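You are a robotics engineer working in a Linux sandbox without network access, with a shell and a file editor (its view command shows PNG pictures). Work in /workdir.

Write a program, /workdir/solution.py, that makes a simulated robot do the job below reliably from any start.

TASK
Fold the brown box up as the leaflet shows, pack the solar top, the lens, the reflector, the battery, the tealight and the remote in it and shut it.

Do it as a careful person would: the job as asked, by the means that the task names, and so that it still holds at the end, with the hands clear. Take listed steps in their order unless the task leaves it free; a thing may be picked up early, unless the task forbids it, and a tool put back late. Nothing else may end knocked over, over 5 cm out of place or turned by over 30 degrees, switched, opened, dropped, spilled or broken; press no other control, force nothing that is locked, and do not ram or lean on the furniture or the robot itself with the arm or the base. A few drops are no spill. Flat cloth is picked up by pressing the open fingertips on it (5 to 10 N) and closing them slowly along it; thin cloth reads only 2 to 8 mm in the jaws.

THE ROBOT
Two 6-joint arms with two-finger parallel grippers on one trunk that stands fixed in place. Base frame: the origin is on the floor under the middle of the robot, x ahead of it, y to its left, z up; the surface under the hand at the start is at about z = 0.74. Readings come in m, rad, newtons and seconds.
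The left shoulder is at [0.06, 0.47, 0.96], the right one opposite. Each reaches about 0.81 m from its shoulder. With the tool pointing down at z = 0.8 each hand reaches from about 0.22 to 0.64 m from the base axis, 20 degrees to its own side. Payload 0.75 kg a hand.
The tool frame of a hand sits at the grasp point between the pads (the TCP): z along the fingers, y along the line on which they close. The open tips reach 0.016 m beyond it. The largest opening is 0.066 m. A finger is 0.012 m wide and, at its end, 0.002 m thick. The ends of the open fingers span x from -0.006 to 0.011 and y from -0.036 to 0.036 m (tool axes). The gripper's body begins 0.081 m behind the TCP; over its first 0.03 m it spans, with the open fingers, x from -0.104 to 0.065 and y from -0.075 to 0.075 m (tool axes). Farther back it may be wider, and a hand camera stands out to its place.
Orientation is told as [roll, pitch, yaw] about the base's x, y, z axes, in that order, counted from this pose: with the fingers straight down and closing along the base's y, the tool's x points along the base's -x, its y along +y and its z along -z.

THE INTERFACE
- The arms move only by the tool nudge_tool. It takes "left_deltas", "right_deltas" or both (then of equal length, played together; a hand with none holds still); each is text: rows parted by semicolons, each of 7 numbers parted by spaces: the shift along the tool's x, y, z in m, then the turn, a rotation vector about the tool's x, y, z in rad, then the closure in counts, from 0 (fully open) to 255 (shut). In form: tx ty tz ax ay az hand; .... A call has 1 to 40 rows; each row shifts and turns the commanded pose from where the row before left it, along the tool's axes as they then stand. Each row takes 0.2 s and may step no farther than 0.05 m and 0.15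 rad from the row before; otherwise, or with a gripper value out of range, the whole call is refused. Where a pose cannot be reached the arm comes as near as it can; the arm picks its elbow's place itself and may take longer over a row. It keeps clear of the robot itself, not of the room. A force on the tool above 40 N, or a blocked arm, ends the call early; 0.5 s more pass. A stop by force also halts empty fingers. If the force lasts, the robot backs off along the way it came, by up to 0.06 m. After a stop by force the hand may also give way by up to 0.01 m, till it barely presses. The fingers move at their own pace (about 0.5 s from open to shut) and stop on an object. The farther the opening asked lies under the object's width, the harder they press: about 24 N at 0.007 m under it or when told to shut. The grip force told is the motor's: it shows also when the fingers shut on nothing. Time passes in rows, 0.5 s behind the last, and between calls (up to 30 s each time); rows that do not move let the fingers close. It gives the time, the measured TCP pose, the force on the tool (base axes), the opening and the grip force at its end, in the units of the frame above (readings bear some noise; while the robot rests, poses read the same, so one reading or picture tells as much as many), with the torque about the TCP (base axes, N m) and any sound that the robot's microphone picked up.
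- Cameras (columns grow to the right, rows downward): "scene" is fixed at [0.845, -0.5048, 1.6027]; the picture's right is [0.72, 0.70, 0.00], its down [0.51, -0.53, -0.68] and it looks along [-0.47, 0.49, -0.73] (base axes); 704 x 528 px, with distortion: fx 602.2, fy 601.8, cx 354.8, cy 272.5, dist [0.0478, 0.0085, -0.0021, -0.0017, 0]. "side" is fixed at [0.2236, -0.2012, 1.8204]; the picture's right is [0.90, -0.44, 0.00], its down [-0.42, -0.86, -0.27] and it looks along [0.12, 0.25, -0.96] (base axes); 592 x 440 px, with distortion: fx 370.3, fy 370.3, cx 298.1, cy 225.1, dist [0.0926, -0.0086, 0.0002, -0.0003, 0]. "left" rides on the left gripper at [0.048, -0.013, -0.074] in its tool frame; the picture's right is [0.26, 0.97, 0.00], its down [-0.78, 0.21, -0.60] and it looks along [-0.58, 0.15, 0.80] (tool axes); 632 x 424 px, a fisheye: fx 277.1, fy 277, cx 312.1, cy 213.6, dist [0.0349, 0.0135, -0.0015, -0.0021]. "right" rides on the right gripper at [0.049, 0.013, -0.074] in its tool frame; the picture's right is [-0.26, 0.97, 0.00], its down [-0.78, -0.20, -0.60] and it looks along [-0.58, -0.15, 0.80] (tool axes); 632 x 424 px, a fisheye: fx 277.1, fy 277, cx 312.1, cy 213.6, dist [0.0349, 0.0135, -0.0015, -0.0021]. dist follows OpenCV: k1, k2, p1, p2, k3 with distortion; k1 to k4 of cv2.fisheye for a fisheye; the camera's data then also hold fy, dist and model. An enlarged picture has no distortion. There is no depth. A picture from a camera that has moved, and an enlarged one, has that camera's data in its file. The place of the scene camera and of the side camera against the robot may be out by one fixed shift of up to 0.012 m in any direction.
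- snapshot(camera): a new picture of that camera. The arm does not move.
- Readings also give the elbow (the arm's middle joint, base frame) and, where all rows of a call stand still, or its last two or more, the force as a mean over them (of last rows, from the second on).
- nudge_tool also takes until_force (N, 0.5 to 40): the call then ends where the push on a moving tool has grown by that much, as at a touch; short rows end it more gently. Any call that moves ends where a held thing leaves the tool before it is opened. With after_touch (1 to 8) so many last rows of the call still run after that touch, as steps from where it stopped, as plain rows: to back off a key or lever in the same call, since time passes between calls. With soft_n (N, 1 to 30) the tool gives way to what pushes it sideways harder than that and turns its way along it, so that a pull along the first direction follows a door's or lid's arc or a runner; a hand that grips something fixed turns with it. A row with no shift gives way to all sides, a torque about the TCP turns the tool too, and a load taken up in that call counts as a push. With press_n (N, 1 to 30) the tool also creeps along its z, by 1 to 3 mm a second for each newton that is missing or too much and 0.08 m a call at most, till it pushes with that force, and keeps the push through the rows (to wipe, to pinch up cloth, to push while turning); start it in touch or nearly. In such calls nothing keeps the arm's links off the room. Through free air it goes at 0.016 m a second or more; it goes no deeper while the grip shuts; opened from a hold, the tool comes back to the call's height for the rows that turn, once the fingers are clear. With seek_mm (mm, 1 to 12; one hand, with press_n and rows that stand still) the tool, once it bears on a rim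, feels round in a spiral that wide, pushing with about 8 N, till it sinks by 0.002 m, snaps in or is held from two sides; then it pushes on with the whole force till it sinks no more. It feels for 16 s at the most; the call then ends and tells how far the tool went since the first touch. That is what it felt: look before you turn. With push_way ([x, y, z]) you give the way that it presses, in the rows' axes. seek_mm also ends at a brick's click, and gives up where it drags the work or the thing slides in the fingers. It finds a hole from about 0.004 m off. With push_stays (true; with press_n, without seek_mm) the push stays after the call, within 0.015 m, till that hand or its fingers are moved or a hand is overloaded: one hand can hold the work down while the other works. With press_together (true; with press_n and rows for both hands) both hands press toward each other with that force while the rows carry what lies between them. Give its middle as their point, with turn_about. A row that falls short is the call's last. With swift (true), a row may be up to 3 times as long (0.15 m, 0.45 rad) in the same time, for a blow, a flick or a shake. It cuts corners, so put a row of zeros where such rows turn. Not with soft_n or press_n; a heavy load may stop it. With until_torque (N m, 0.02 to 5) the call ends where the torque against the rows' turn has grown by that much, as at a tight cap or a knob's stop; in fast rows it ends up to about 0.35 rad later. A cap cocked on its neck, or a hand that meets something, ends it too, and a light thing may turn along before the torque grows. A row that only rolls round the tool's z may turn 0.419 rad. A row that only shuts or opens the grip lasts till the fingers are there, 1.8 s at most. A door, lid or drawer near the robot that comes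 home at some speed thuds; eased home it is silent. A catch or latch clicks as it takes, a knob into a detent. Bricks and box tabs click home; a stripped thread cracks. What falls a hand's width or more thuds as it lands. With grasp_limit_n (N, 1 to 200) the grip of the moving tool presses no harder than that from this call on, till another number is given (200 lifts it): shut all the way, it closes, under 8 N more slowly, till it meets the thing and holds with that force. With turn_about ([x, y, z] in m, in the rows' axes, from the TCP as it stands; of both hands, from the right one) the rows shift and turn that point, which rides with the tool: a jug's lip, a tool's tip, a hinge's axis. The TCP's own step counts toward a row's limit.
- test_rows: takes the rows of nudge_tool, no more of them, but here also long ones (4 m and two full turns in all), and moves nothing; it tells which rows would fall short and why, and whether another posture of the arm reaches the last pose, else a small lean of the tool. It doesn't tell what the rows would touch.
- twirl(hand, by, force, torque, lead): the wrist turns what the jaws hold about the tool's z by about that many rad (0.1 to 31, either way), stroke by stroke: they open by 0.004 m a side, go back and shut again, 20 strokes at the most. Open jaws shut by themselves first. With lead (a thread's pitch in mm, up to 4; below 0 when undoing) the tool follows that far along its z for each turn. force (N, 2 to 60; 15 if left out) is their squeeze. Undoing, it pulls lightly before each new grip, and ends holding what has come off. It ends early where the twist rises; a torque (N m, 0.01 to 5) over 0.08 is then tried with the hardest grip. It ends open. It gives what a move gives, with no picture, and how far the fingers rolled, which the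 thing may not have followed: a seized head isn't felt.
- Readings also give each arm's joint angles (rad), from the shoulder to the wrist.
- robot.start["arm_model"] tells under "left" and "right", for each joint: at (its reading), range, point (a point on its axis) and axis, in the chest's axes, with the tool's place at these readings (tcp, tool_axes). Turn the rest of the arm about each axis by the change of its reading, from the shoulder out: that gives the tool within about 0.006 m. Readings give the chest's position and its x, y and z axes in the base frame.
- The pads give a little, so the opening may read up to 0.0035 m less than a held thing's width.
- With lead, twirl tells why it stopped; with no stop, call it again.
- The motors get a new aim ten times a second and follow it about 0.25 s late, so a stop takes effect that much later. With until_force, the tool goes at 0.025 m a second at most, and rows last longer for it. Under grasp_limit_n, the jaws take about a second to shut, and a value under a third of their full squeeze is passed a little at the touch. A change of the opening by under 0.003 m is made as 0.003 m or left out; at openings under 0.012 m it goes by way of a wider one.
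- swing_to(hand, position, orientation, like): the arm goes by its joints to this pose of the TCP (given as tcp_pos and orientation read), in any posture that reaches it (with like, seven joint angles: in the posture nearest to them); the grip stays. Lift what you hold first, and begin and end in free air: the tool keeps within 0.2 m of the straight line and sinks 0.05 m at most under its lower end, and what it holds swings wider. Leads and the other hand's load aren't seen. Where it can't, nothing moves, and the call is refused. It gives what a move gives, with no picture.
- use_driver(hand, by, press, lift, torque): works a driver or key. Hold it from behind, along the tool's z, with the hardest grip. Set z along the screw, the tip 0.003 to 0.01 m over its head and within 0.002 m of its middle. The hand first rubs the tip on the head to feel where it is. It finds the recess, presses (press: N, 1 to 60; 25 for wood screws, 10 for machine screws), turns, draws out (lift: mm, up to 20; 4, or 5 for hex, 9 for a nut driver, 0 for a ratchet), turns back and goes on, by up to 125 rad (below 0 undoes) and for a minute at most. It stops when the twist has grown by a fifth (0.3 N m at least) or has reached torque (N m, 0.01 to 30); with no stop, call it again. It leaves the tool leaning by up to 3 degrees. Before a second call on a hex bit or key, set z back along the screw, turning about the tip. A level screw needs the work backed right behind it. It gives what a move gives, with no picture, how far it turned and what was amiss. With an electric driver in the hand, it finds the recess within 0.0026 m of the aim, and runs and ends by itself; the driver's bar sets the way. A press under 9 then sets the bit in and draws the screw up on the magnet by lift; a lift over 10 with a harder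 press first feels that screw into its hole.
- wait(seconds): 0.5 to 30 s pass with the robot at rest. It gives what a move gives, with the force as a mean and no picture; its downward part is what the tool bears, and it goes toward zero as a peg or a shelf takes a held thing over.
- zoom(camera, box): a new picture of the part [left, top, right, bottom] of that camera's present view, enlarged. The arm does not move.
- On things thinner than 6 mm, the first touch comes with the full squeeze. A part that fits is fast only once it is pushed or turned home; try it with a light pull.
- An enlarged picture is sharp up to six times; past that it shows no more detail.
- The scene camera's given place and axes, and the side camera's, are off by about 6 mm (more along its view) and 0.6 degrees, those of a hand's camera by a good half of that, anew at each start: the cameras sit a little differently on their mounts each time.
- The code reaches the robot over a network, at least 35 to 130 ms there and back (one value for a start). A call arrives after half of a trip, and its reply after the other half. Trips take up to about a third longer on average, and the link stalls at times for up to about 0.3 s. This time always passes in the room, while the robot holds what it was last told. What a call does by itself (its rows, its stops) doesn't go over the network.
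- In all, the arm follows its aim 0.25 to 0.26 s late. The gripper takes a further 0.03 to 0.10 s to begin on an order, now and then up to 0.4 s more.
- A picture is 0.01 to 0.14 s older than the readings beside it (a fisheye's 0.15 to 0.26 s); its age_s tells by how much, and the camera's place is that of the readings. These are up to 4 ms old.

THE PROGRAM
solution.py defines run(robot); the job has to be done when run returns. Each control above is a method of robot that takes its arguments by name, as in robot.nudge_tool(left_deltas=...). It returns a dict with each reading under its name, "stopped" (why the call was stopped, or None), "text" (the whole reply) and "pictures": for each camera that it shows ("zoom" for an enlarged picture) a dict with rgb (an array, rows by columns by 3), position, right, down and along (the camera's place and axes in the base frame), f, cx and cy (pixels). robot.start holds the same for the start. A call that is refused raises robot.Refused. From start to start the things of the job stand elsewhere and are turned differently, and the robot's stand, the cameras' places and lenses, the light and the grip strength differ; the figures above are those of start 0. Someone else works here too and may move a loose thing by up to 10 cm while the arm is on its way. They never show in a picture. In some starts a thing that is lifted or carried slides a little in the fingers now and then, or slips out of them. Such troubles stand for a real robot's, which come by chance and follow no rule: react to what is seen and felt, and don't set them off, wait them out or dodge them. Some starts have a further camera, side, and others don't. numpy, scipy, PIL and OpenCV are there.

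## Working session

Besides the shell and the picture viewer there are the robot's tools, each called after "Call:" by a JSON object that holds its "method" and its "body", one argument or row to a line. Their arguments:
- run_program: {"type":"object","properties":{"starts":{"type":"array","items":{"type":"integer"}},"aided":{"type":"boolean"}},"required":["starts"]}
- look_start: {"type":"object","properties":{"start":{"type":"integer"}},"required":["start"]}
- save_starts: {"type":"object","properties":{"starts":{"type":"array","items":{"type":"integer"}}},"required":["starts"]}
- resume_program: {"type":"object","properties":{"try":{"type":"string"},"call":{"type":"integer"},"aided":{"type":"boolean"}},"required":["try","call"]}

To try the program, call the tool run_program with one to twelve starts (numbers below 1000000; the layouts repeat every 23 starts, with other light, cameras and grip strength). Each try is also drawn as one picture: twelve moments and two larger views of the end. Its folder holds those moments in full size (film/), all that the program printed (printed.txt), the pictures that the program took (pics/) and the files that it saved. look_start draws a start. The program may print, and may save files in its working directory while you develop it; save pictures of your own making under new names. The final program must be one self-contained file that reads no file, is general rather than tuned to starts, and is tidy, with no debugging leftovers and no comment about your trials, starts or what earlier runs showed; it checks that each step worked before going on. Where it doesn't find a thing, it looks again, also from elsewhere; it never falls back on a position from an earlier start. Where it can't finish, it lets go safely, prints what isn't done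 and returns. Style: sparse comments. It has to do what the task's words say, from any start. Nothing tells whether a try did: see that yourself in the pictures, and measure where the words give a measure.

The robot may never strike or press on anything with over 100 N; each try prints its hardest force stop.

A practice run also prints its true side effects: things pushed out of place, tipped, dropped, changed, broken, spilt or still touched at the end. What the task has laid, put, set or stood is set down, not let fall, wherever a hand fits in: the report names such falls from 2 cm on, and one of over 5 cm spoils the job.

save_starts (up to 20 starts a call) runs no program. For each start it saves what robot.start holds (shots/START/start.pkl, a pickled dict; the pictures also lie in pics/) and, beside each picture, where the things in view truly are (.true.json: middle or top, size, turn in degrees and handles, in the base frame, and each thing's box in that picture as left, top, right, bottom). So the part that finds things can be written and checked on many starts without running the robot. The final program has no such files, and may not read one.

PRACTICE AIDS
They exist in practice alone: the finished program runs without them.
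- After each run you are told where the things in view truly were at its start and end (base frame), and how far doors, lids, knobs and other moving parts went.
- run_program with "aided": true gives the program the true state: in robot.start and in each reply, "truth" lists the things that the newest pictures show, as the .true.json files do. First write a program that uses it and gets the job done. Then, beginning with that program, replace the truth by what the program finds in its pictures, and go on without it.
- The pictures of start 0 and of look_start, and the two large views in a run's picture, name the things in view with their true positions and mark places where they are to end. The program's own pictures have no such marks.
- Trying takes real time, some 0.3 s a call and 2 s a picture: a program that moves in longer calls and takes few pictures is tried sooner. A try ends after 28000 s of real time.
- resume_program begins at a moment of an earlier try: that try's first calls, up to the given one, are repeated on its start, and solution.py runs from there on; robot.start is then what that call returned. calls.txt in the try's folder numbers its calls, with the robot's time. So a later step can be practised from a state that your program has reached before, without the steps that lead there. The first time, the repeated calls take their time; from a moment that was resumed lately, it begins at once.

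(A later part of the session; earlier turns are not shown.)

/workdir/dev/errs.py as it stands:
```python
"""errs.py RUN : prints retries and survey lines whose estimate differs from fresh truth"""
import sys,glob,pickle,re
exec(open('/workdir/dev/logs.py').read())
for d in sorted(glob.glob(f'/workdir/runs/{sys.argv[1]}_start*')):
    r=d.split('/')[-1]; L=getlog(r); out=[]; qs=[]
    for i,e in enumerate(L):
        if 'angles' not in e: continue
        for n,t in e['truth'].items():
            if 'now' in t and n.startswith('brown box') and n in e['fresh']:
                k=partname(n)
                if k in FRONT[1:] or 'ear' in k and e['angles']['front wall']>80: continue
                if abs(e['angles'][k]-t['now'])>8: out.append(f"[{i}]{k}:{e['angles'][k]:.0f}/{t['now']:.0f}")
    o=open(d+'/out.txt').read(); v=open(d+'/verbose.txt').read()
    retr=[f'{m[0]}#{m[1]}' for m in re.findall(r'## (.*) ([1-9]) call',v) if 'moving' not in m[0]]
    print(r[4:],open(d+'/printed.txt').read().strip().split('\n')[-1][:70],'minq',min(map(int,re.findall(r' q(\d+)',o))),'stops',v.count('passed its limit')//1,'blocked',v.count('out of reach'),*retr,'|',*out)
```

Call:
{"method": "run_program", "body": {
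  "starts": [47,56,57,58,59,60,61,62],
  "aided": true
}}

```text
start 47: the program ran to its end; ended at 1578 s after 766 calls; force stops 0; side effects: none; picture: runs/072_start47/film.png
truly, at the start (base frame, m): brown box middle [0.404, -0.033, 0.741], turned 162.0 degrees; solar top middle [0.32, 0.233, 0.75], turned -7.0 degrees; brown box inside top [0.403, -0.035, 0.743], turned 162.0 degrees; lens middle [0.318, 0.318, 0.751], turned 26.0 degrees; reflector middle [0.452, 0.25, 0.752], turned 11.0 degrees; battery middle [0.46, 0.328, 0.748], turned 43.0 degrees; tealight middle [0.58, 0.251, 0.753], turned 3.0 degrees; remote middle [0.56, 0.304, 0.748], turned 3.0 degrees; brown box right side middle [0.283, 0.007, 0.741], turned to 0.0 degrees (shut 90.0, open 0.0); brown box right back ear middle [0.242, -0.118, 0.741], turned to 0.0 degrees (shut 90.0, open 0.0); brown box right front ear middle [0.325, 0.132, 0.741], turned to -0.0 degrees (shut 90.0, open 0.0); brown box back wall middle [0.362, -0.159, 0.741], turned to -0.0 degrees (shut 90.0, open 0.0); brown box front wall middle [0.445, 0.092, 0.741], turned to -0.0 degrees (shut 90.0, open 0.0); brown box wall top middle [0.454, 0.12, 0.741], turned to -0.0 degrees (shut 90.0, open 0.0); brown box inner wall middle [0.463, 0.147, 0.741], turned to 0.0 degrees (shut 90.0, open 0.0); brown box right lid wing middle [0.21, -0.246, 0.741], turned to 0.0 degrees (shut 90.0, open 0.0)
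truly, at the end (base frame, m): brown box middle [0.411, 0.195, 0.741], turned 179.0 degrees; solar top middle [0.451, 0.136, 0.753], turned -23.0 degrees; brown box inside top [0.411, 0.194, 0.743], turned 179.0 degrees; lens middle [0.371, 0.136, 0.754], turned -20.0 degrees; reflector middle [0.449, 0.189, 0.755], turned -50.0 degrees; battery middle [0.372, 0.198, 0.751], turned 88.0 degrees; tealight middle [0.371, 0.251, 0.756], turned -29.0 degrees; remote middle [0.452, 0.248, 0.751], turned -92.0 degrees; brown box right front ear middle [0.34, 0.3, 0.767], turned to 89.6 degrees (shut 90.0, open 0.0); brown box wall top middle [0.413, 0.299, 0.793], turned to 87.1 degrees (shut 90.0, open 0.0); brown box lid flap middle [0.412, 0.291, 0.771], turned to 87.2 degrees (shut 90.0, open 0.0); brown box front wall middle [0.413, 0.302, 0.767], turned to 89.4 degrees (shut 90.0, open 0.0); brown box inner wall middle [0.412, 0.295, 0.768], turned to 92.1 degrees (shut 90.0, open 0.0); brown box right lid wing middle [0.316, 0.193, 0.772], turned to 96.5 degrees (shut 90.0, open 0.0); brown box right side middle [0.309, 0.197, 0.767], turned to 90.1 degrees (shut 90.0, open 0.0); brown box lid middle [0.411, 0.188, 0.792], turned to 92.5 degrees (shut 90.0, open 0.0)
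truly, parts that move: brown box right side turns from 90 (shut) to 0 (open) degrees: 0 at the start, 0 to 152.5 on the way, 90.1 at the end; brown box right back ear turns from 90 (shut) to 0 (open) degrees: 0 at the start, -51.2 to 154.4 on the way, 89.5 at the end; brown box right front ear turns from 90 (shut) to 0 (open) degrees: -0 at the start, -51.2 to 154.9 on the way, 89.6 at the end; brown box back wall turns from 90 (shut) to 0 (open) degrees: -0 at the start, -3.1 to 90.5 on the way, 87.6 at the end; brown box front wall turns from 90 (shut) to 0 (open) degrees: -0 at the start, -0.1 to 90.9 on the way, 89.4 at the end; brown box wall top turns from 90 (shut) to 0 (open) degrees: -0 at the start, -0 to 98.3 on the way, 87.1 at the end; brown box inner wall turns from 90 (shut) to 0 (open) degrees: 0 at the start, 0 to 110.3 on the way, 92.1 at the end; brown box right lid wing turns from 90 (shut) to 0 (open) degrees: 0 at the start, 0 to 172 on the way, 96.5 at the end
DONE

start 56: the program ran to its end; ended at 1562 s after 734 calls; force stops 0; side effects: none; picture: runs/072_start56/film.png
truly, at the start (base frame, m): brown box middle [0.476, -0.044, 0.741], turned -173.0 degrees; solar top middle [0.329, 0.22, 0.75], turned -15.0 degrees; brown box inside top [0.476, -0.046, 0.743], turned -173.0 degrees; lens middle [0.376, 0.339, 0.751], turned 28.0 degrees; reflector middle [0.475, 0.254, 0.752], turned -21.0 degrees; battery middle [0.469, 0.335, 0.748], turned -1.0 degrees; tealight middle [0.591, 0.251, 0.753], turned 26.0 degrees; remote middle [0.552, 0.328, 0.748], turned -13.0 degrees; brown box right side middle [0.35, -0.058, 0.741], turned to 0.0 degrees (shut 90.0, open 0.0); brown box right front ear middle [0.335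, 0.073, 0.741], turned to -0.0 degrees (shut 90.0, open 0.0); brown box inner wall middle [0.454, 0.144, 0.741], turned to 0.0 degrees (shut 90.0, open 0.0); brown box front wall middle [0.461, 0.087, 0.741], turned to -0.0 degrees (shut 90.0, open 0.0); brown box wall top middle [0.458, 0.116, 0.741], turned to -0.0 degrees (shut 90.0, open 0.0); brown box right back ear middle [0.365, -0.189, 0.741], turned to 0.0 degrees (shut 90.0, open 0.0); brown box back wall middle [0.491, -0.175, 0.741], turned to -0.0 degrees (shut 90.0, open 0.0); brown box left side middle [0.602, -0.03, 0.741], turned to 0.0 degrees (shut 90.0, open 0.0)
truly, at the end (base frame, m): brown box middle [0.406, 0.205, 0.741], turned -180.0 degrees; solar top middle [0.444, 0.138, 0.753], turned -29.0 degrees; brown box inside top [0.406, 0.203, 0.743], turned -180.0 degrees; lens middle [0.365, 0.14, 0.754], turned -2.0 degrees; reflector middle [0.445, 0.196, 0.755], turned -50.0 degrees; battery middle [0.364, 0.201, 0.751], turned -92.0 degrees; tealight middle [0.367, 0.256, 0.756], turned -19.0 degrees; remote middle [0.447, 0.258, 0.751], turned -92.0 degrees; brown box right front ear middle [0.333, 0.308, 0.767], turned to 89.6 degrees (shut 90.0, open 0.0); brown box wall top middle [0.405, 0.308, 0.793], turned to 86.3 degrees (shut 90.0, open 0.0); brown box lid flap middle [0.405, 0.3, 0.775], turned to 88.0 degrees (shut 90.0, open 0.0); brown box front wall middle [0.405, 0.311, 0.767], turned to 89.4 degrees (shut 90.0, open 0.0); brown box inner wall middle [0.405, 0.304, 0.768], turned to 92.9 degrees (shut 90.0, open 0.0); brown box right lid wing middle [0.31, 0.201, 0.774], turned to 95.1 degrees (shut 90.0, open 0.0); brown box right side middle [0.304, 0.204, 0.767],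 turned to 90.2 degrees (shut 90.0, open 0.0); brown box lid middle [0.406, 0.197, 0.794], turned to 91.6 degrees (shut 90.0, open 0.0)
truly, parts that move: brown box right side turns from 90 (shut) to 0 (open) degrees: 0 at the start, -0.1 to 154.3 on the way, 90.2 at the end; brown box right front ear turns from 90 (shut) to 0 (open) degrees: -0 at the start, -57.1 to 156.8 on the way, 89.6 at the end; brown box inner wall turns from 90 (shut) to 0 (open) degrees: 0 at the start, 0 to 110.1 on the way, 92.9 at the end; brown box front wall turns from 90 (shut) to 0 (open) degrees: -0 at the start, -0.1 to 91 on the way, 89.4 at the end; brown box wall top turns from 90 (shut) to 0 (open) degrees: -0 at the start, -0 to 97.9 on the way, 86.3 at the end; brown box right back ear turns from 90 (shut) to 0 (open) degrees: 0 at the start, -57 to 153.9 on the way, 89.5 at the end; brown box back wall turns from 90 (shut) to 0 (open) degrees: -0 at the start, -3.2 to 90.5 on the way, 87.5 at the end; brown box left side turns from 90 (shut) to 0 (open) degrees: 0 at the start, 0 to 143.9 on the way, 89.1 at the end
DONE

start 57: the program ran to its end; ended at 1666 s after 761 calls; force stops 1, the hardest at 40 N; side effects: none; picture: runs/072_start57/film.png
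truly, at the start (base frame, m): brown box middle [0.449, -0.04, 0.741], turned -160.0 degrees; solar top middle [0.374, 0.242, 0.75], turned 1.0 degrees; brown box inside top [0.449, -0.041, 0.743], turned -160.0 degrees; lens middle [0.371, 0.324, 0.751], turned 13.0 degrees; reflector middle [0.459, 0.262, 0.752], turned -3.0 degrees; battery middle [0.444, 0.36, 0.748], turned -7.0 degrees; tealight middle [0.564, 0.19, 0.753], turned -6.0 degrees; remote middle [0.562, 0.337, 0.748], turned -11.0 degrees; brown box right front ear middle [0.284, 0.041, 0.741], turned to -0.0 degrees (shut 90.0, open 0.0); brown box right side middle [0.329, -0.083, 0.741], turned to 0.0 degrees (shut 90.0, open 0.0); brown box front wall middle [0.403, 0.085, 0.741], turned to -0.0 degrees (shut 90.0, open 0.0); brown box wall top middle [0.394, 0.112, 0.741], turned to -0.0 degrees (shut 90.0, open 0.0); brown box inner wall middle [0.384, 0.138, 0.741], turned to 0.0 degrees (shut 90.0, open 0.0); brown box right back ear middle [0.375, -0.207, 0.741], turned to 0.0 degrees (shut 90.0, open 0.0); brown box left front ear middle [0.523, 0.128, 0.741], turned to -0.0 degrees (shut 90.0, open 0.0); brown box back wall middle [0.494, -0.164, 0.741], turned to -0.0 degrees (shut 90.0, open 0.0)
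truly, at the end (base frame, m): brown box middle [0.397, 0.201, 0.741], turned -178.0 degrees; solar top middle [0.442, 0.143, 0.753], turned -48.0 degrees; brown box inside top [0.397, 0.199, 0.743], turned -178.0 degrees; lens middle [0.362, 0.137, 0.754], turned -15.0 degrees; reflector middle [0.439, 0.198, 0.755], turned -30.0 degrees; battery middle [0.358, 0.2, 0.751], turned -87.0 degrees; tealight middle [0.356, 0.253, 0.756], turned -34.0 degrees; remote middle [0.438, 0.26, 0.751], turned -87.0 degrees; brown box right front ear middle [0.32, 0.301, 0.767], turned to 89.6 degrees (shut 90.0, open 0.0); brown box wall top middle [0.392, 0.304, 0.793], turned to 87.7 degrees (shut 90.0, open 0.0); brown box lid flap middle [0.393, 0.296, 0.771], turned to 87.1 degrees (shut 90.0, open 0.0); brown box front wall middle [0.392, 0.308, 0.767], turned to 89.4 degrees (shut 90.0, open 0.0); brown box inner wall middle [0.392, 0.3, 0.768], turned to 91.4 degrees (shut 90.0, open 0.0); brown box right lid wing middle [0.302, 0.193, 0.772], turned to 96.0 degrees (shut 90.0, open 0.0); brown box right side middle [0.295, 0.197, 0.767], turned to 89.9 degrees (shut 90.0, open 0.0); brown box lid middle [0.397, 0.194, 0.792], turned to 92.6 degrees (shut 90.0, open 0.0)
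truly, parts that move: brown box right front ear turns from 90 (shut) to 0 (open) degrees: -0 at the start, -46.3 to 154.8 on the way, 89.6 at the end; brown box right side turns from 90 (shut) to 0 (open) degrees: 0 at the start, 0 to 151.2 on the way, 89.9 at the end; brown box front wall turns from 90 (shut) to 0 (open) degrees: -0 at the start, -0.1 to 90.8 on the way, 89.4 at the end; brown box wall top turns from 90 (shut) to 0 (open) degrees: -0 at the start, -0 to 98.1 on the way, 87.7 at the end; brown box inner wall turns from 90 (shut) to 0 (open) degrees: 0 at the start, 0 to 110.3 on the way, 91.4 at the end; brown box right back ear turns from 90 (shut) to 0 (open) degrees: 0 at the start, -46.2 to 154.3 on the way, 89.5 at the end; brown box left front ear turns from 90 (shut) to 0 (open) degrees: -0 at the start, -70.1 to 158.1 on the way, 89.6 at the end; brown box back wall turns from 90 (shut) to 0 (open) degrees: -0 at the start, -3.2 to 90.5 on the way, 87.6 at the end
DONE

start 58: the program ran to its end; ended at 1553 s after 744 calls; force stops 0; side effects: none; picture: runs/072_start58/film.png
truly, at the start (base frame, m): brown box middle [0.426, -0.06, 0.741], turned -170.0 degrees; solar top middle [0.374, 0.211, 0.75], turned 6.0 degrees; brown box inside top [0.426, -0.061, 0.743], turned -170.0 degrees; lens middle [0.293, 0.24, 0.751], turned 7.0 degrees; reflector middle [0.479, 0.223, 0.752], turned -28.0 degrees; battery middle [0.452, 0.295, 0.748], turned 18.0 degrees; tealight middle [0.547, 0.243, 0.753], turned -6.0 degrees; remote middle [0.644, 0.225, 0.748], turned 11.0 degrees; brown box right side middle [0.301, -0.082, 0.741], turned to 0.0 degrees (shut 90.0, open 0.0); brown box right front ear middle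 [0.277, 0.048, 0.741], turned to -0.0 degrees (shut 90.0, open 0.0); brown box front wall middle [0.402, 0.071, 0.741], turned to -0.0 degrees (shut 90.0, open 0.0); brown box right back ear middle [0.325, -0.212, 0.741], turned to 0.0 degrees (shut 90.0, open 0.0); brown box wall top middle [0.397, 0.099, 0.741], turned to -0.0 degrees (shut 90.0, open 0.0); brown box back wall middle [0.45, -0.19, 0.741], turned to -0.0 degrees (shut 90.0, open 0.0); brown box inner wall middle [0.392, 0.127, 0.741], turned to 0.0 degrees (shut 90.0, open 0.0); brown box left side middle [0.551, -0.037, 0.741], turned to 0.0 degrees (shut 90.0, open 0.0)
truly, at the end (base frame, m): brown box middle [0.395, 0.194, 0.741], turned 179.0 degrees; solar top middle [0.433, 0.131, 0.753], turned -11.0 degrees; brown box inside top [0.395, 0.193, 0.743], turned 179.0 degrees; lens middle [0.352, 0.133, 0.754], turned -10.0 degrees; reflector middle [0.435, 0.186, 0.755], turned -44.0 degrees; battery middle [0.356, 0.196, 0.751], turned 87.0 degrees; tealight middle [0.361, 0.252, 0.756], turned -51.0 degrees; remote middle [0.44, 0.252, 0.751], turned -92.0 degrees; brown box right front ear middle [0.325, 0.3, 0.767], turned to 89.6 degrees (shut 90.0, open 0.0); brown box wall top middle [0.397, 0.298, 0.792], turned to 90.5 degrees (shut 90.0, open 0.0); brown box front wall middle [0.397, 0.301, 0.767], turned to 89.4 degrees (shut 90.0, open 0.0); brown box lid flap middle [0.397, 0.29, 0.769], turned to 86.8 degrees (shut 90.0, open 0.0); brown box inner wall middle [0.397, 0.294, 0.767], turned to 88.7 degrees (shut 90.0, open 0.0); brown box right lid wing middle [0.3, 0.193, 0.771], turned to 96.5 degrees (shut 90.0, open 0.0); brown box right side middle [0.293, 0.197, 0.767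], turned to 90.2 degrees (shut 90.0, open 0.0); brown box lid middle [0.395, 0.187, 0.791], turned to 93.0 degrees (shut 90.0, open 0.0)
truly, parts that move: brown box right side turns from 90 (shut) to 0 (open) degrees: 0 at the start, -0.1 to 158.4 on the way, 90.2 at the end; brown box right front ear turns from 90 (shut) to 0 (open) degrees: -0 at the start, -70.2 to 157.7 on the way, 89.6 at the end; brown box front wall turns from 90 (shut) to 0 (open) degrees: -0 at the start, -0.1 to 90.9 on the way, 89.4 at the end; brown box right back ear turns from 90 (shut) to 0 (open) degrees: 0 at the start, -70.1 to 156.7 on the way, 89.5 at the end; brown box wall top turns from 90 (shut) to 0 (open) degrees: -0 at the start, -0 to 98.1 on the way, 90.5 at the end; brown box back wall turns from 90 (shut) to 0 (open) degrees: -0 at the start, -3.1 to 90.5 on the way, 87.6 at the end; brown box inner wall turns from 90 (shut) to 0 (open) degrees: 0 at the start, 0 to 110 on the way, 88.7 at the end; brown box left side turns from 90 (shut) to 0 (open) degrees: 0 at the start, 0 to 156.2 on the way, 90.1 at the end
DONE

start 59: the program ran to its end; ended at 813 s after 384 calls; force stops 0; side effects: none; picture: runs/072_start59/film.png
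truly, at the start (base frame, m): brown box middle [0.434, -0.043, 0.741], turned -156.0 degrees; solar top middle [0.34, 0.212, 0.75], turned 16.0 degrees; brown box inside top [0.434, -0.044, 0.743], turned -156.0 degrees; lens middle [0.308, 0.296, 0.751], turned -15.0 degrees; reflector middle [0.447, 0.241, 0.752], turned 12.0 degrees; battery middle [0.435, 0.347, 0.748], turned 5.0 degrees; tealight middle [0.541, 0.195, 0.753], turned 31.0 degrees; remote middle [0.514, 0.377, 0.748], turned -11.0 degrees; brown box front wall middle [0.38, 0.078, 0.741], turned to -0.0 degrees (shut 90.0, open 0.0); brown box right front ear middle [0.264, 0.027, 0.741], turned to -0.0 degrees (shut 90.0, open 0.0); brown box wall top middle [0.368, 0.105, 0.741], turned to -0.0 degrees (shut 90.0, open 0.0); brown box right side middle [0.317, -0.094, 0.741], turned to 0.0 degrees (shut 90.0, open 0.0); brown box inner wall middle [0.357, 0.13, 0.741], turned to 0.0 degrees (shut 90.0, open 0.0); brown box left front ear middle [0.496, 0.13, 0.741], turned to -0.0 degrees (shut 90.0, open 0.0); brown box left side middle [0.55, 0.009, 0.741], turned to 0.0 degrees (shut 90.0, open 0.0); brown box back wall middle [0.487, -0.164, 0.741], turned to -0.0 degrees (shut 90.0, open 0.0)
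truly, at the end (base frame, m): brown box middle [0.382, -0.089, 0.741], turned 180.0 degrees; solar top middle [0.34, 0.212, 0.75], turned 16.0 degrees; brown box inside top [0.382, -0.091, 0.743], turned 180.0 degrees; lens middle [0.308, 0.296, 0.751], turned -15.0 degrees; reflector middle [0.447, 0.241, 0.752], turned 12.0 degrees; battery middle [0.435, 0.347, 0.748], turned 5.0 degrees; tealight middle [0.541, 0.195, 0.753], turned 31.0 degrees; remote middle [0.514, 0.377, 0.748], turned -11.0 degrees; brown box right front ear middle [0.256, 0.044, 0.747], turned to -0.3 degrees (shut 90.0, open 0.0); brown box right lid wing middle [0.263, -0.351, 0.742], turned to 0.8 degrees (shut 90.0, open 0.0); brown box right side middle [0.255, -0.088, 0.747], turned to 12.2 degrees (shut 90.0, open 0.0); brown box lid middle [0.381, -0.348, 0.742], turned to -0.0 degrees (shut 90.0, open 0.0); brown box front wall middle [0.382, 0.043, 0.742], turned to 0.2 degrees (shut 90.0, open 0.0); brown box wall top middle [0.382, 0.072, 0.742], turned to 0.2 degrees (shut 90.0, open 0.0); brown box lid flap middle [0.38, -0.471, 0.742], turned to 0.1 degrees (shut 90.0, open 0.0); brown box right back ear middle [0.255, -0.22, 0.747], turned to -0.0 degrees (shut 90.0, open 0.0)
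truly, parts that move: brown box front wall turns from 90 (shut) to 0 (open) degrees: -0 at the start, -0.1 to 1.7 on the way, 0.2 at the end; brown box right front ear turns from 90 (shut) to 0 (open) degrees: -0 at the start, -0.4 to 0.1 on the way, -0.3 at the end; brown box wall top turns from 90 (shut) to 0 (open) degrees: -0 at the start, -0 to 0.6 on the way, 0.2 at the end; brown box right side turns from 90 (shut) to 0 (open) degrees: 0 at the start, -0.1 to 38.1 on the way, 12.2 at the end; brown box inner wall turns from 90 (shut) to 0 (open) degrees: 0 at the start, 0 to 0 on the way, -0 at the end; brown box left front ear turns from 90 (shut) to 0 (open) degrees: -0 at the start, -27.2 to 0.1 on the way, -12.5 at the end; brown box left side turns from 90 (shut) to 0 (open) degrees: 0 at the start, 0 to 145.9 on the way, 86.8 at the end; brown box back wall turns from 90 (shut) to 0 (open) degrees: -0 at the start, -0 to 12.3 on the way, 0 at the end
FAILED folding the near side up: Trouble('folding the near side up did not work')

start 60: the program ran to its end; ended at 829 s after 383 calls; force stops 1, the hardest at 40 N; side effects: spares box is still touched; spares box inner is still touched; picture: runs/072_start60/film.png
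truly, at the start (base frame, m): brown box middle [0.416, -0.064, 0.741], turned 174.0 degrees; solar top middle [0.357, 0.218, 0.75], turned -3.0 degrees; brown box inside top [0.415, -0.065, 0.743], turned 174.0 degrees; lens middle [0.341, 0.322, 0.751], turned -23.0 degrees; reflector middle [0.449, 0.211, 0.752], turned -23.0 degrees; battery middle [0.442, 0.337, 0.748], turned 18.0 degrees; tealight middle [0.519, 0.215, 0.753], turned 7.0 degrees; remote middle [0.642, 0.23, 0.748], turned -4.0 degrees; brown box right side middle [0.289, -0.049, 0.741], turned to 0.0 degrees (shut 90.0, open 0.0); brown box right front ear middle [0.304, 0.082, 0.741], turned to -0.0 degrees (shut 90.0, open 0.0); brown box right back ear middle [0.275, -0.18, 0.741], turned to 0.0 degrees (shut 90.0, open 0.0); brown box front wall middle [0.43, 0.068, 0.741], turned to -0.0 degrees (shut 90.0, open 0.0); brown box back wall middle [0.401, -0.195, 0.741], turned to -0.0 degrees (shut 90.0, open 0.0); brown box wall top middle [0.434, 0.096, 0.741], turned to -0.0 degrees (shut 90.0, open 0.0); stock carton middle [0.485, 0.645, 0.765], turned -91.0 degrees; brown box inner wall middle [0.437, 0.125, 0.741], turned to 0.0 degrees (shut 90.0, open 0.0)
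truly, at the end (base frame, m): brown box middle [0.432, -0.218, 0.741], turned -164.0 degrees; solar top middle [0.357, 0.218, 0.75], turned -3.0 degrees; brown box inside top [0.432, -0.22, 0.743], turned -164.0 degrees; lens middle [0.341, 0.322, 0.751], turned -23.0 degrees; reflector middle [0.449, 0.211, 0.752], turned -23.0 degrees; battery middle [0.442, 0.337, 0.748], turned 18.0 degrees; tealight middle [0.519, 0.215, 0.753], turned 7.0 degrees; remote middle [0.642, 0.23, 0.748], turned -4.0 degrees; brown box wall top middle [0.403, -0.12, 0.794], turned to 67.2 degrees (shut 90.0, open 0.0); brown box inner wall middle [0.411, -0.147, 0.799], turned to 13.4 degrees (shut 90.0, open 0.0); brown box front wall middle [0.402, -0.116, 0.767], turned to 90.9 degrees (shut 90.0, open 0.0); brown box left side middle [0.532, -0.189, 0.767], turned to 85.0 degrees (shut 90.0, open 0.0); brown box right front ear middle [0.334, -0.146, 0.768], turned to 102.1 degrees (shut 90.0, open 0.0); brown box left front ear middle [0.476, -0.103, 0.769], turned to 98.6 degrees (shut 90.0, open 0.0); brown box left back ear middle [0.534, -0.298, 0.769], turned to 86.6 degrees (shut 90.0, open 0.0); brown box back wall middle [0.469, -0.345, 0.741], turned to 0.1 degrees (shut 90.0, open 0.0)
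truly, parts that move: brown box right side turns from 90 (shut) to 0 (open) degrees: 0 at the start, 0 to 149.5 on the way, 89 at the end; brown box right front ear turns from 90 (shut) to 0 (open) degrees: -0 at the start, -39.6 to 154.2 on the way, 102.1 at the end; brown box right back ear turns from 90 (shut) to 0 (open) degrees: 0 at the start, -39.5 to 153 on the way, 86.7 at the end; brown box front wall turns from 90 (shut) to 0 (open) degrees: -0 at the start, -0.1 to 90.9 on the way, 90.9 at the end; brown box back wall turns from 90 (shut) to 0 (open) degrees: -0 at the start, -0.6 to 12.1 on the way, 0.1 at the end; brown box wall top turns from 90 (shut) to 0 (open) degrees: -0 at the start, -2.5 to 67.2 on the way, 67.2 at the end; brown box inner wall turns from 90 (shut) to 0 (open) degrees: 0 at the start, -2 to 13.7 on the way, 13.4 at the end; brown box lid flap turns from 90 (shut) to 0 (open) degrees: 0 at the start, 0 to 0.3 on the way, 0.3 at the end
FAILED folding the front wall: Trouble('the left hand cannot reach [ 0.4 -0.1  0.8]')

start 61: the program ran to its end; ended at 1610 s after 780 calls; force stops 0; side effects: none; picture: runs/072_start61/film.png
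truly, at the start (base frame, m): brown box middle [0.478, 0.006, 0.741], turned 165.0 degrees; solar top middle [0.34, 0.224, 0.75], turned -26.0 degrees; brown box inside top [0.478, 0.004, 0.743], turned 165.0 degrees; lens middle [0.344, 0.304, 0.751], turned 9.0 degrees; reflector middle [0.421, 0.277, 0.752], turned 16.0 degrees; battery middle [0.445, 0.345, 0.748], turned 6.0 degrees; tealight middle [0.522, 0.266, 0.753], turned -15.0 degrees; remote middle [0.535, 0.35, 0.748], turned 33.0 degrees; brown box right side middle [0.355, 0.04, 0.741], turned to 0.0 degrees (shut 90.0, open 0.0); brown box right back ear middle [0.321, -0.087, 0.741], turned to 0.0 degrees (shut 90.0, open 0.0); brown box back wall middle [0.443, -0.122, 0.741], turned to -0.0 degrees (shut 90.0, open 0.0); brown box right front ear middle [0.391, 0.167, 0.741], turned to -0.0 degrees (shut 90.0, open 0.0); brown box right lid wing middle [0.295, -0.216, 0.741], turned to 0.0 degrees (shut 90.0, open 0.0); brown box front wall middle [0.513, 0.133, 0.741], turned to -0.0 degrees (shut 90.0, open 0.0); brown box lid middle [0.409, -0.244, 0.741], turned to 0.0 degrees (shut 90.0, open 0.0); brown box left side middle [0.601, -0.028, 0.741], turned to 0.0 degrees (shut 90.0, open 0.0)
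truly, at the end (base frame, m): brown box middle [0.416, 0.2, 0.741], turned 177.0 degrees; solar top middle [0.454, 0.136, 0.753], turned -44.0 degrees; brown box inside top [0.416, 0.198, 0.743], turned 177.0 degrees; lens middle [0.373, 0.14, 0.754], turned -23.0 degrees; reflector middle [0.456, 0.188, 0.755], turned -2.0 degrees; battery middle [0.377, 0.199, 0.751], turned -93.0 degrees; tealight middle [0.381, 0.256, 0.756], turned -62.0 degrees; remote middle [0.461, 0.249, 0.751], turned -92.0 degrees; brown box right front ear middle [0.349, 0.306, 0.767], turned to 89.6 degrees (shut 90.0, open 0.0); brown box wall top middle [0.421, 0.303, 0.793], turned to 85.0 degrees (shut 90.0, open 0.0); brown box lid flap middle [0.421, 0.295, 0.771], turned to 87.1 degrees (shut 90.0, open 0.0); brown box front wall middle [0.421, 0.306, 0.767], turned to 89.5 degrees (shut 90.0, open 0.0); brown box inner wall middle [0.421, 0.299, 0.768], turned to 94.1 degrees (shut 90.0, open 0.0); brown box right lid wing middle [0.319, 0.201, 0.772], turned to 91.1 degrees (shut 90.0, open 0.0); brown box right side middle [0.315, 0.205, 0.767], turned to 90.0 degrees (shut 90.0, open 0.0); brown box lid middle [0.416, 0.193, 0.792], turned to 92.6 degrees (shut 90.0, open 0.0)
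truly, parts that move: brown box right side turns from 90 (shut) to 0 (open) degrees: 0 at the start, 0 to 152.5 on the way, 90 at the end; brown box right back ear turns from 90 (shut) to 0 (open) degrees: 0 at the start, -51 to 154.3 on the way, 89.5 at the end; brown box back wall turns from 90 (shut) to 0 (open) degrees: -0 at the start, -3.1 to 90.5 on the way, 87.6 at the end; brown box right front ear turns from 90 (shut) to 0 (open) degrees: -0 at the start, -51.1 to 154.7 on the way, 89.6 at the end; brown box right lid wing turns from 90 (shut) to 0 (open) degrees: 0 at the start, 0 to 172 on the way, 91.1 at the end; brown box front wall turns from 90 (shut) to 0 (open) degrees: -0 at the start, -0.1 to 91.3 on the way, 89.5 at the end; brown box lid turns from 90 (shut) to 0 (open) degrees: 0 at the start, -5.9 to 92.6 on the way, 92.6 at the end; brown box left side turns from 90 (shut) to 0 (open) degrees: 0 at the start, 0 to 146 on the way, 89 at the end
DONE

start 62: the program ran to its end; ended at 1588 s after 754 calls; force stops 0; side effects: none; picture: runs/072_start62/film.png
truly, at the start (base frame, m): brown box middle [0.466, -0.024, 0.741], turned 172.0 degrees; solar top middle [0.293, 0.24, 0.75], turned -34.0 degrees; brown box inside top [0.466, -0.025, 0.743], turned 172.0 degrees; lens middle [0.26, 0.328, 0.751], turned -10.0 degrees; reflector middle [0.415, 0.322, 0.752], turned -10.0 degrees; battery middle [0.406, 0.404, 0.748], turned 17.0 degrees; tealight middle [0.53, 0.291, 0.753], turned 41.0 degrees; remote middle [0.521, 0.371, 0.748], turned -7.0 degrees; brown box right side middle [0.34, -0.006, 0.741], turned to 0.0 degrees (shut 90.0, open 0.0); brown box right front ear middle [0.359, 0.125, 0.741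], turned to -0.0 degrees (shut 90.0, open 0.0); brown box right back ear middle [0.322, -0.136, 0.741], turned to 0.0 degrees (shut 90.0, open 0.0); brown box front wall middle [0.485, 0.107, 0.741], turned to -0.0 degrees (shut 90.0, open 0.0); brown box wall top middle [0.489, 0.136, 0.741], turned to -0.0 degrees (shut 90.0, open 0.0); brown box inner wall middle [0.493, 0.164, 0.741], turned to 0.0 degrees (shut 90.0, open 0.0); brown box back wall middle [0.448, -0.155, 0.741], turned to -0.0 degrees (shut 90.0, open 0.0); brown box right lid wing middle [0.313, -0.267, 0.741], turned to 0.0 degrees (shut 90.0, open 0.0)
truly, at the end (base frame, m): brown box middle [0.409, 0.208, 0.741], turned -179.0 degrees; solar top middle [0.45, 0.147, 0.753], turned -35.0 degrees; lens middle [0.369, 0.145, 0.754], turned -56.0 degrees; reflector middle [0.451, 0.201, 0.755], turned -41.0 degrees; battery middle [0.369, 0.203, 0.751], turned -92.0 degrees; tealight middle [0.369, 0.259, 0.756], turned -6.0 degrees; remote middle [0.45, 0.264, 0.751], turned -89.0 degrees; brown box wall top middle [0.408, 0.312, 0.793], turned to 86.9 degrees (shut 90.0, open 0.0); brown box lid flap middle [0.408, 0.303, 0.77], turned to 87.0 degrees (shut 90.0, open 0.0); brown box front wall middle [0.408, 0.315, 0.767], turned to 89.4 degrees (shut 90.0, open 0.0); brown box inner wall middle [0.408, 0.308, 0.768], turned to 92.2 degrees (shut 90.0, open 0.0); brown box right lid wing middle [0.316, 0.203, 0.772], turned to 101.7 degrees (shut 90.0, open 0.0); brown box right side middle [0.308, 0.207, 0.767], turned to 90.3 degrees (shut 90.0, open 0.0); brown box lid middle [0.409, 0.201, 0.792], turned to 92.7 degrees (shut 90.0, open 0.0); brown box left front ear middle [0.48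, 0.312, 0.767], turned to 89.6 degrees (shut 90.0, open 0.0); brown box right back ear middle [0.338, 0.104, 0.767], turned to 89.5 degrees (shut 90.0, open 0.0)
truly, parts that move: brown box right side turns from 90 (shut) to 0 (open) degrees: 0 at the start, -0.1 to 156.3 on the way, 90.3 at the end; brown box right front ear turns from 90 (shut) to 0 (open) degrees: -0 at the start, -63.7 to 158.6 on the way, 89.6 at the end; brown box right back ear turns from 90 (shut) to 0 (open) degrees: 0 at the start, -63.7 to 154.7 on the way, 89.5 at the end; brown box front wall turns from 90 (shut) to 0 (open) degrees: -0 at the start, -0.1 to 90.8 on the way, 89.4 at the end; brown box wall top turns from 90 (shut) to 0 (open) degrees: -0 at the start, -0 to 98.3 on the way, 86.9 at the end; brown box inner wall turns from 90 (shut) to 0 (open) degrees: 0 at the start, 0 to 109.1 on the way, 92.2 at the end; brown box back wall turns from 90 (shut) to 0 (open) degrees: -0 at the start, -3.2 to 90.5 on the way, 87.6 at the end; brown box right lid wing turns from 90 (shut) to 0 (open) degrees: 0 at the start, 0 to 172 on the way, 101.7 at the end
DONE
```

```bash
cd /workdir; python3 dev/errs.py 072; echo; cat runs/072_start59/out.txt | cut -c1-200; grep -n -A22 '## folding the near side up 0' runs/072_start59/verbose.txt | cut -c1-200;  grep -n -A14 '## folding the near side up 1' runs/072_start59/verbose.txt | cut -c1-200
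```

```text
start47 DONE minq 83 stops 0 blocked 0 |
start56 DONE minq 80 stops 0 blocked 1 |
start57 DONE minq 82 stops 2 blocked 0 solar top#1 |
start58 DONE minq 69 stops 0 blocked 0 | [49]lid:24/8 [50]front wall:100/89
start59 FAILED folding the near side up: Trouble('folding the near side up did minq 83 stops 0 blocked 9 creasing the far side#1 creasing the far side#2 folding the far side up#1 folding the near side up#1 folding the near side up#2 |
start60 FAILED folding the front wall: Trouble('the left hand cannot reach [ 0 minq 92 stops 2 blocked 0 folding the front wall#1 | [25]far front ear:90/72
start61 DONE minq 81 stops 0 blocked 0 |
start62 DONE minq 85 stops 0 blocked 0 | [53]front wall:98/89

 q94 [2 -0 -0.1] @0.436,-0.043,24
moving the box  q97 [2 0 -0.4] @0.406,-0.094,3
moving the box 1 q90 [1 -0 -0.5] @0.394,-0.082,1
creasing the near side JUMP brown box 97 [0.368, -0.086, 0.805] [0.391, -0.086, 0.745] 0.13
 q94 [1 -0 0.3] Nside=8/9 @0.393,-0.087,-1
creasing the far side  q95 [1 -0 0.3] @0.393,-0.087,-1
creasing the far side 1 q95 [1 0 0.4] @0.393,-0.087,-1
creasing the far side 2 q95 [2 1 0.4] @0.394,-0.086,-1
folding the far side up  q84 [2 0 -0.3] Fside=9/0 @0.387,-0.089,-0
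folding the far side up 1 q83 [2 -0 -0.3] Fside=87/0 Ffear=-12/-0 Fbear=-13/0 @0.382,-0.090,-0
folding the near side up  q85 [1 0 -0.3] @0.382,-0.090,-0
folding the near side up 1 q89 [2 0 -0.3] @0.383,-0.089,-0
folding the near side up 2 q89 [1 0 -0.3] @0.383,-0.089,-0
86:## folding the near side up 0 call 259
87-folding the near side up TEXT 266 nudge_tool left hand out of reach, approached as far as the arm can: row 4 (row 4: the arm would meet the robot's body; short by 0.006 m and 0.0 rad)
88-TEXT 267 nudge_tool left hand out of reach, approached as far as the arm can: row 1 (row 1: the arm would meet the robot's body; short by 0.009 m and 0.017 rad)
89- a 13.154892062776632 e -1.7 37.5 b 1.0 -22.5 Nside=12.3 Fside=86.9 [0.38, -0.09] 180.0
90-TEXT 273 nudge_tool left hand out of reach, approached as far as the arm can: row 4 (row 4: the arm would meet the robot's body; short by 0.004 m and 0.0 rad)
91- a 23.154892062776632 e 4.0 18.0 b -5.3 -33.2 Nside=12.3 Fside=86.9 [0.38, -0.09] 180.0
92-TEXT 274 nudge_tool left hand out of reach, approached as far as the arm can: row 1 (row 1: the arm would meet the robot's body; short by 0.014 m and 0.0 rad)
93- a 33.15489206277663 e 3.9 8.4 b -13.4 -36.8 Nside=12.3 Fside=86.9 [0.38, -0.09] 180.0
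94-TEXT 275 nudge_tool left hand out of reach, approached as far as the arm can: row 1 (row 1: the arm would meet the robot's body; short by 0.015 m and 0.017 rad)
95- a 43.15489206277663 e -1.3 3.4 b -18.8 -36.0 Nside=12.3 Fside=86.9 [0.38, -0.09] 180.0
96- a 53.15489206277663 e -1.5 -0.3 b -23.8 -32.0 Nside=12.3 Fside=86.9 [0.38, -0.09] 180.0
97- a 63.15489206277663 e -2.5 -3.7 b -27.5 -25.1 Nside=12.3 Fside=86.9 [0.38, -0.09] 180.0
98- a 73.15489206277664 e -5.0 -2.2 b -28.5 -18.6 Nside=12.3 Fside=86.9 [0.38, -0.09] 180.0
99- a 83.15489206277664 e -8.2 -1.1 b -26.4 -12.7 Nside=12.3 Fside=86.9 [0.38, -0.09] 180.0
100- a 93.15489206277664 e -5.9 -0.0 b -24.6 -8.0 Nside=12.3 Fside=86.9 [0.38, -0.09] 180.0
101- a 103.15489206277664 e -5.1 -0.8 b -22.6 -3.1 Nside=12.3 Fside=86.9 [0.38, -0.09] 180.0
102- a 113.15489206277664 e -5.6 -0.2 b -19.4 1.0 Nside=12.3 Fside=86.9 [0.38, -0.09] 180.0
103- a 123.15489206277664 e -6.2 -1.1 b -15.2 5.0 Nside=12.3 Fside=86.9 [0.38, -0.09] 180.0
104- a 133.15489206277664 e -5.3 -1.0 b -11.0 8.1 Nside=12.3 Fside=86.9 [0.38, -0.09] 180.0
105- a 143.15489206277664 e -7.0 -0.9 b -5.2 10.5 Nside=12.3 Fside=86.9 [0.38, -0.09] 180.0
106- a 153.15489206277664 e -7.6 1.9 b 1.2 10.1 Nside=12.3 Fside=86.9 [0.38, -0.09] 180.0
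107- a 162 e -6.0 0.3 b 6.4 9.6 Nside=12.3 Fside=86.9 [0.38, -0.09] 180.0
108- a 162 e -2.8 1.2 b 8.1 8.9 Nside=12.3 Fside=86.9 [0.38, -0.09] 180.0
112:## folding the near side up 1 call 301
113-folding the near side up 1TEXT 307 nudge_tool left hand out of reach, approached as far as the arm can: row 4 (row 4: the arm would meet the robot's body; short by 0.015 m and 0.0 rad)
114-TEXT 308 nudge_tool left hand out of reach, approached as far as the arm can: row 2 (row 2: the arm would meet the robot's body; short by 0.004 m and 0.0 rad)
115- a 11.228725490850977 e 0.7 38.7 b -0.4 -23.2 Nside=12.3 Fside=86.9 [0.381, -0.09] 180.0
116- a 21.228725490850977 e 4.3 18.3 b -7.0 -33.7 Nside=12.3 Fside=86.9 [0.381, -0.09] 180.0
117- a 31.228725490850977 e 0.9 12.6 b -13.3 -39.6 Nside=12.3 Fside=86.9 [0.381, -0.09] 180.0
118- a 41.22872549085098 e 3.1 0.4 b -21.8 -36.9 Nside=12.3 Fside=86.9 [0.381, -0.09] 180.0
119- a 51.22872549085098 e -0.4 -4.8 b -27.7 -29.7 Nside=12.3 Fside=86.9 [0.381, -0.09] 180.0
120- a 61.22872549085098 e -1.8 -2.5 b -31.3 -22.9 Nside=12.3 Fside=86.9 [0.381, -0.09] 180.0
121- a 71.22872549085098 e -0.3 -0.0 b -34.6 -17.1 Nside=12.3 Fside=86.9 [0.381, -0.09] 180.0
122- a 81.22872549085098 e -1.9 1.1 b -35.9 -11.5 Nside=12.3 Fside=86.9 [0.381, -0.09] 180.0
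123- a 91.22872549085098 e -0.9 0.7 b -36.8 -5.5 Nside=12.3 Fside=86.9 [0.381, -0.09] 180.0
124- a 101.22872549085098 e -2.9 -0.9 b -35.5 1.6 Nside=12.3 Fside=86.9 [0.381, -0.09] 180.0
125- a 111.22872549085098 e -4.0 -3.3 b -32.3 9.7 Nside=12.3 Fside=86.9 [0.381, -0.09] 180.0
126- a 121.22872549085098 e -6.1 -0.0 b -26.5 15.2 Nside=12.3 Fside=86.9 [0.381, -0.09] 180.0
```

```bash
cd /workdir; tail -7 runs/072_start60/out.txt | cut -c1-200; grep -n -A45 '## folding the front wall 0' runs/072_start60/verbose.txt | cut -c1-200 | grep -v '^[0-9]*-  '; grep -B6 -A4 '^stopped' runs/072_start57/verbose.txt | cut -c1-200
```

```text
folding the front ears in  q92 [-4 -0 -0.1] Nside=79/79 Nfear=90/92 Fside=83/0 Ffear=88/0 @0.400,-0.092,-1
folding the back ears in  q94 [-3 -0 -0.2] Nbear=87/-19 Fbear=87/0 @0.401,-0.092,-1
creasing the front wall  q95 [-3 0 -0.2] fwall=7/6 Nside=91/90 @0.401,-0.093,-1
folding the front wall JUMP brown box 331 [0.407, -0.13, 0.745] [0.408, -0.152, 0.745] 0.072
JUMP brown box 332 [0.408, -0.152, 0.745] [0.41, -0.183, 0.745] 0.097
 q96 [-4 1 0.1] fwall=10/12 Nbear=87/87 Ffear=90/72 @0.428,-0.218,16
folding the front wall 1
121:## folding the front wall 0 call 315
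122-folding the front wall TEXT 323 nudge_tool stops so far: 1, the hardest at 40 N
123-TEXT 323 nudge_tool stopped in row 6 (left hand): the force on the tool passed its limit at 40 N (the readings are from after the stop); the commanded pose is now the measured one
124-stopped: stopped in row 6 (left hand): the force on the tool passed its limit at 40 N (the readings are from after the stop); the commanded pose is now the measured one
125- a 15 e [-1.7 -3. ] b [1.  1.8] gap 0 0 fwall=10.4 walltop=1.3 [0.404, -0.095] 179.0
126- a 30 e [-1.9 -1.4] b [2.2 2.6] gap 0 0 fwall=14.0 bwall=1.1 walltop=1.3 [0.406, -0.102] 179.0 tilt 1
127- a 45 e [-0.3 -0.6] b [2.3 3. ] gap 0 0 fwall=22.4 bwall=1.5 walltop=3.7 innerwall=3.1 [0.406, -0.104] 179.0 tilt 2
128- a 60 e [ 1.2 -0.9] b [1.6 3.5] gap 0 0 fwall=29.7 bwall=1.7 walltop=6.1 innerwall=5.2 [0.407, -0.11] 179.0 tilt 2
129- a 75 e [ 1.6 -2.1] b [0.7 4.8] gap 5 4 fwall=38.5 walltop=7.8 innerwall=6.8 [0.408, -0.118] 180.0 tilt 2
130- a 90 e [1.6 0.4] b [-0.3  4.6] gap 21 21 fwall=47.8 walltop=7.6 innerwall=6.8 [0.407, -0.13] -179.0 tilt 2
131-JUMP brown box 331 [0.407, -0.13, 0.745] [0.408, -0.152, 0.745] 0.072
132- a 105 e [-0.1 -1.4] b [-0.2  5.4] gap 37 37 fwall=50.2 walltop=6.9 innerwall=6.2 [0.408, -0.152] -176.0 tilt 2
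133-JUMP brown box 332 [0.408, -0.152, 0.745] [0.41, -0.183, 0.745] 0.097
134- a 120 e [-3.4 -4.9] b [1.9 8.3] gap 53 53 fwall=43.9 walltop=5.6 innerwall=5.1 [0.41, -0.183] -171.0 tilt 2
135- a 135 e [ 1.7 -7.9] b [ 0.8 13.1] gap 64 64 fwall=38.2 walltop=4.3 innerwall=3.9 [0.411, -0.197] -170.0 tilt 2
136- a 150 e [ 4.5 -5.9] b [-1.9 16.6] gap 62 64 fwall=35.9 walltop=3.8 innerwall=3.5 [0.407, -0.209] -168.0 tilt 2
137- a 165 e [ 6.4 -5.6] b [-5.7 20. ] gap 58 58 fwall=33.1 walltop=3.3 innerwall=3.0 [0.417, -0.216] -167.0 tilt 1
138- a 180 e [ 8.5 -3.2] b [-10.8  21.9] gap 51 51 fwall=28.8 walltop=3.0 innerwall=2.8 [0.42, -0.223] -167.0
139- a 195 e [-3.4  1.4] b [-8.8 21.1] gap 45 45 fwall=20.9 walltop=1.2 innerwall=1.2 [0.431, -0.228] -163.0
140- a 210 e [-0.9  0.4] b [-8.2 20.9] gap 40 42 fwall=18.0 [0.431, -0.228] -163.0
141- a 225 e [-2.1  4.1] b [-7.  18.4] gap 36 36 fwall=14.7 [0.431, -0.228] -163.0
142- a 240 e [-0.9  4. ] b [-6.4 16. ] gap 29 28 fwall=10.0 walltop=-1.4 [0.431, -0.227] -163.0
143- lock [-27.4   0.6] gap 31.3 fwall=2.3 walltop=-2.5 innerwall=-2.0 [0.431, -0.227] -163.0
144- lock [-2.9 -0.7] gap 0.0 fwall=11.3 walltop=-1.6 innerwall=-1.6 [0.429, -0.22] -163.0
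145- lock [-1.4 -0.7] gap 0.0 fwall=11.3 walltop=-1.6 innerwall=-1.6 [0.429, -0.22] -163.0
146- lock [-0.5 -1.9] gap 0.0 fwall=11.3 walltop=-1.6 innerwall=-1.6 [0.429, -0.22] -163.0
147- lock [-1.6 -1. ] gap 3.9 fwall=11.3 walltop=-1.6 innerwall=-1.6 [0.429, -0.22] -163.0
148- lock [-4.4 -1.2] gap 8.0 fwall=11.3 walltop=-1.6 innerwall=-1.6 [0.429, -0.22] -163.0
149- lock [-4.4 -1.8] gap 10.8 fwall=11.3 walltop=-1.6 innerwall=-1.6 [0.429, -0.22] -163.0
150- lock [-5.4 -1.9] gap 13.6 fwall=11.3 walltop=-1.6 innerwall=-1.6 [0.429, -0.22] -163.0
151-resync left [-0.  0.  0.  0.  0.  0.]
152-resync right [-0.  -0.   0.   0.1 -0.  -0. ]
153- q96 [-4 1 0.1] fwall=10/12 Nbear=87/87 Ffear=90/72 @0.428,-0.218,16
154-## folding the front wall 1 call 359
155-folding the front wall 1 a 15 e [-1.9 -0.7] b [1.1 0.4] gap 0 0 fwall=13.2 walltop=-1.3 innerwall=-1.3 [0.432, -0.218] -164.0
156- a 30 e [0.5 0.3] b [0.9 0.3] gap 0 0 fwall=22.1 [0.432, -0.218] -164.0
157- a 45 e [-0.8  4. ] b [ 1.3 -2.1] gap 0 0 fwall=32.0 walltop=5.6 innerwall=5.0 [0.432, -0.218] -164.0
158- a 60 e [-3.   4.7] b [ 3.1 -5. ] gap 0 0 fwall=41.6 walltop=9.5 innerwall=8.8 [0.432, -0.218] -164.0
159- a 75 e [-1.   1.4] b [ 3.7 -5.8] gap 5 5 fwall=56.1 walltop=9.2 innerwall=8.4 [0.432, -0.218] -164.0
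160- a 90 e [ 1.3 -1.8] b [ 2.9 -4.7] gap 21 21 fwall=70.8 walltop=8.2 innerwall=7.2 [0.432, -0.218] -164.0
161- a 105 e [ 2.3 -4.4] b [ 1.5 -2.1] gap 37 37 fwall=86.9 walltop=6.9 innerwall=6.0 [0.432, -0.218] -164.0
162- a 120 e [-0.6 -0.3] b [ 1.9 -1.9] gap 53 54 fwall=90.8 walltop=15.6 innerwall=12.8 [0.432, -0.218] -164.0
163- a 135 e [ 1.  -1.7] b [ 1.3 -0.9] gap 64 64 fwall=90.9 walltop=30.0 innerwall=13.3 [0.432, -0.218] -164.0
164- a 150 e [ 1.4 -3.8] b [0.4 1.4] gap 62 62 fwall=90.9 walltop=48.4 innerwall=13.7 [0.432, -0.218] -164.0
165- a 165 e [ 3.  -5.7] b [-1.4  4.8] gap 58 59 fwall=90.9 walltop=66.5 innerwall=13.5 [0.432, -0.218] -164.0
166-Traceback (most recent call last):
 a 165 e [ 3.2 -5.2] b [-1.6  6.5] gap 58 58 fwall=90.8 walltop=68.2 innerwall=12.7 [0.411, -0.092] -179.0
 a 180 e [ 4.  -4.6] b [-4.   9.2] gap 51 50 fwall=90.2 walltop=84.9 innerwall=10.9 [0.411, -0.092] -179.0
 a 195 e [ 1.4 -1.2] b [-4.8  9.9] gap 45 45 fwall=90.5 walltop=93.7 innerwall=11.6 [0.411, -0.092] -179.0
 a 210 e [0.9 3.8] b [-5.3  7.7] gap 40 42 fwall=90.6 walltop=97.6 innerwall=15.7 [0.411, -0.092] -179.0
 a 225 e [3.1 3.6] b [-7.2  5.5] gap 36 37 fwall=90.6 walltop=98.1 innerwall=33.3 [0.411, -0.092] -179.0
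TEXT 338 nudge_tool stopped in row 3 (left hand): the held thing left the tool; the commanded pose is now the measured one
stopped: stopped in row 3 (left hand): the held thing left the tool; the commanded pose is now the measured one
 a 240 e [3.3 5.3] b [-9.2  2.3] gap 29 29 fwall=90.5 walltop=97.4 innerwall=52.7 [0.412, -0.094] -179.0
 lock [-31.2   1. ] gap 32.9 fwall=90.3 walltop=97.2 innerwall=55.0 [0.412, -0.094] -179.0
 lock [-8.5  2.3] gap 8.8 fwall=90.4 walltop=69.8 innerwall=110.3 [0.413, -0.095] -179.0
 lock [-8.7  3.5] gap 8.7 fwall=90.4 walltop=69.8 innerwall=110.3 [0.413, -0.095] -179.0
--
## creasing the far wing 0 call 532
creasing the far wing  tilted fwall=89.5 walltop=90.1 innerwall=90.5 [0.394, 0.187] 179.0 tilt 13
 lowered fwall=90.1 walltop=89.5 innerwall=91.1 [0.395, 0.185] 180.0
 w 22 e [2.1 2.1 3. ] Flidwing=28.2 [0.391, 0.189] -179.0
TEXT 549 nudge_tool stops so far: 1, the hardest at 40 N
TEXT 549 nudge_tool stopped in row 3 (left hand): the force on the tool passed its limit at 40 N (the readings are from after the stop); the commanded pose is now the measured one
stopped: stopped in row 3 (left hand): the force on the tool passed its limit at 40 N (the readings are from after the stop); the commanded pose is now the measured one
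 w 34 e [ 6.5 -3.1 -1.6] Flidwing=21.0 [0.392, 0.188] -179.0
 w 45 e [ 3.7 -3.2  7.9] Flidwing=42.0 [0.391, 0.189] -179.0
 w 45 e [ 4.7 -2.9  7.8] Flidwing=41.0 [0.391, 0.189] -179.0
resync left [-0. -0.  0. -0. -0. -0.]
```

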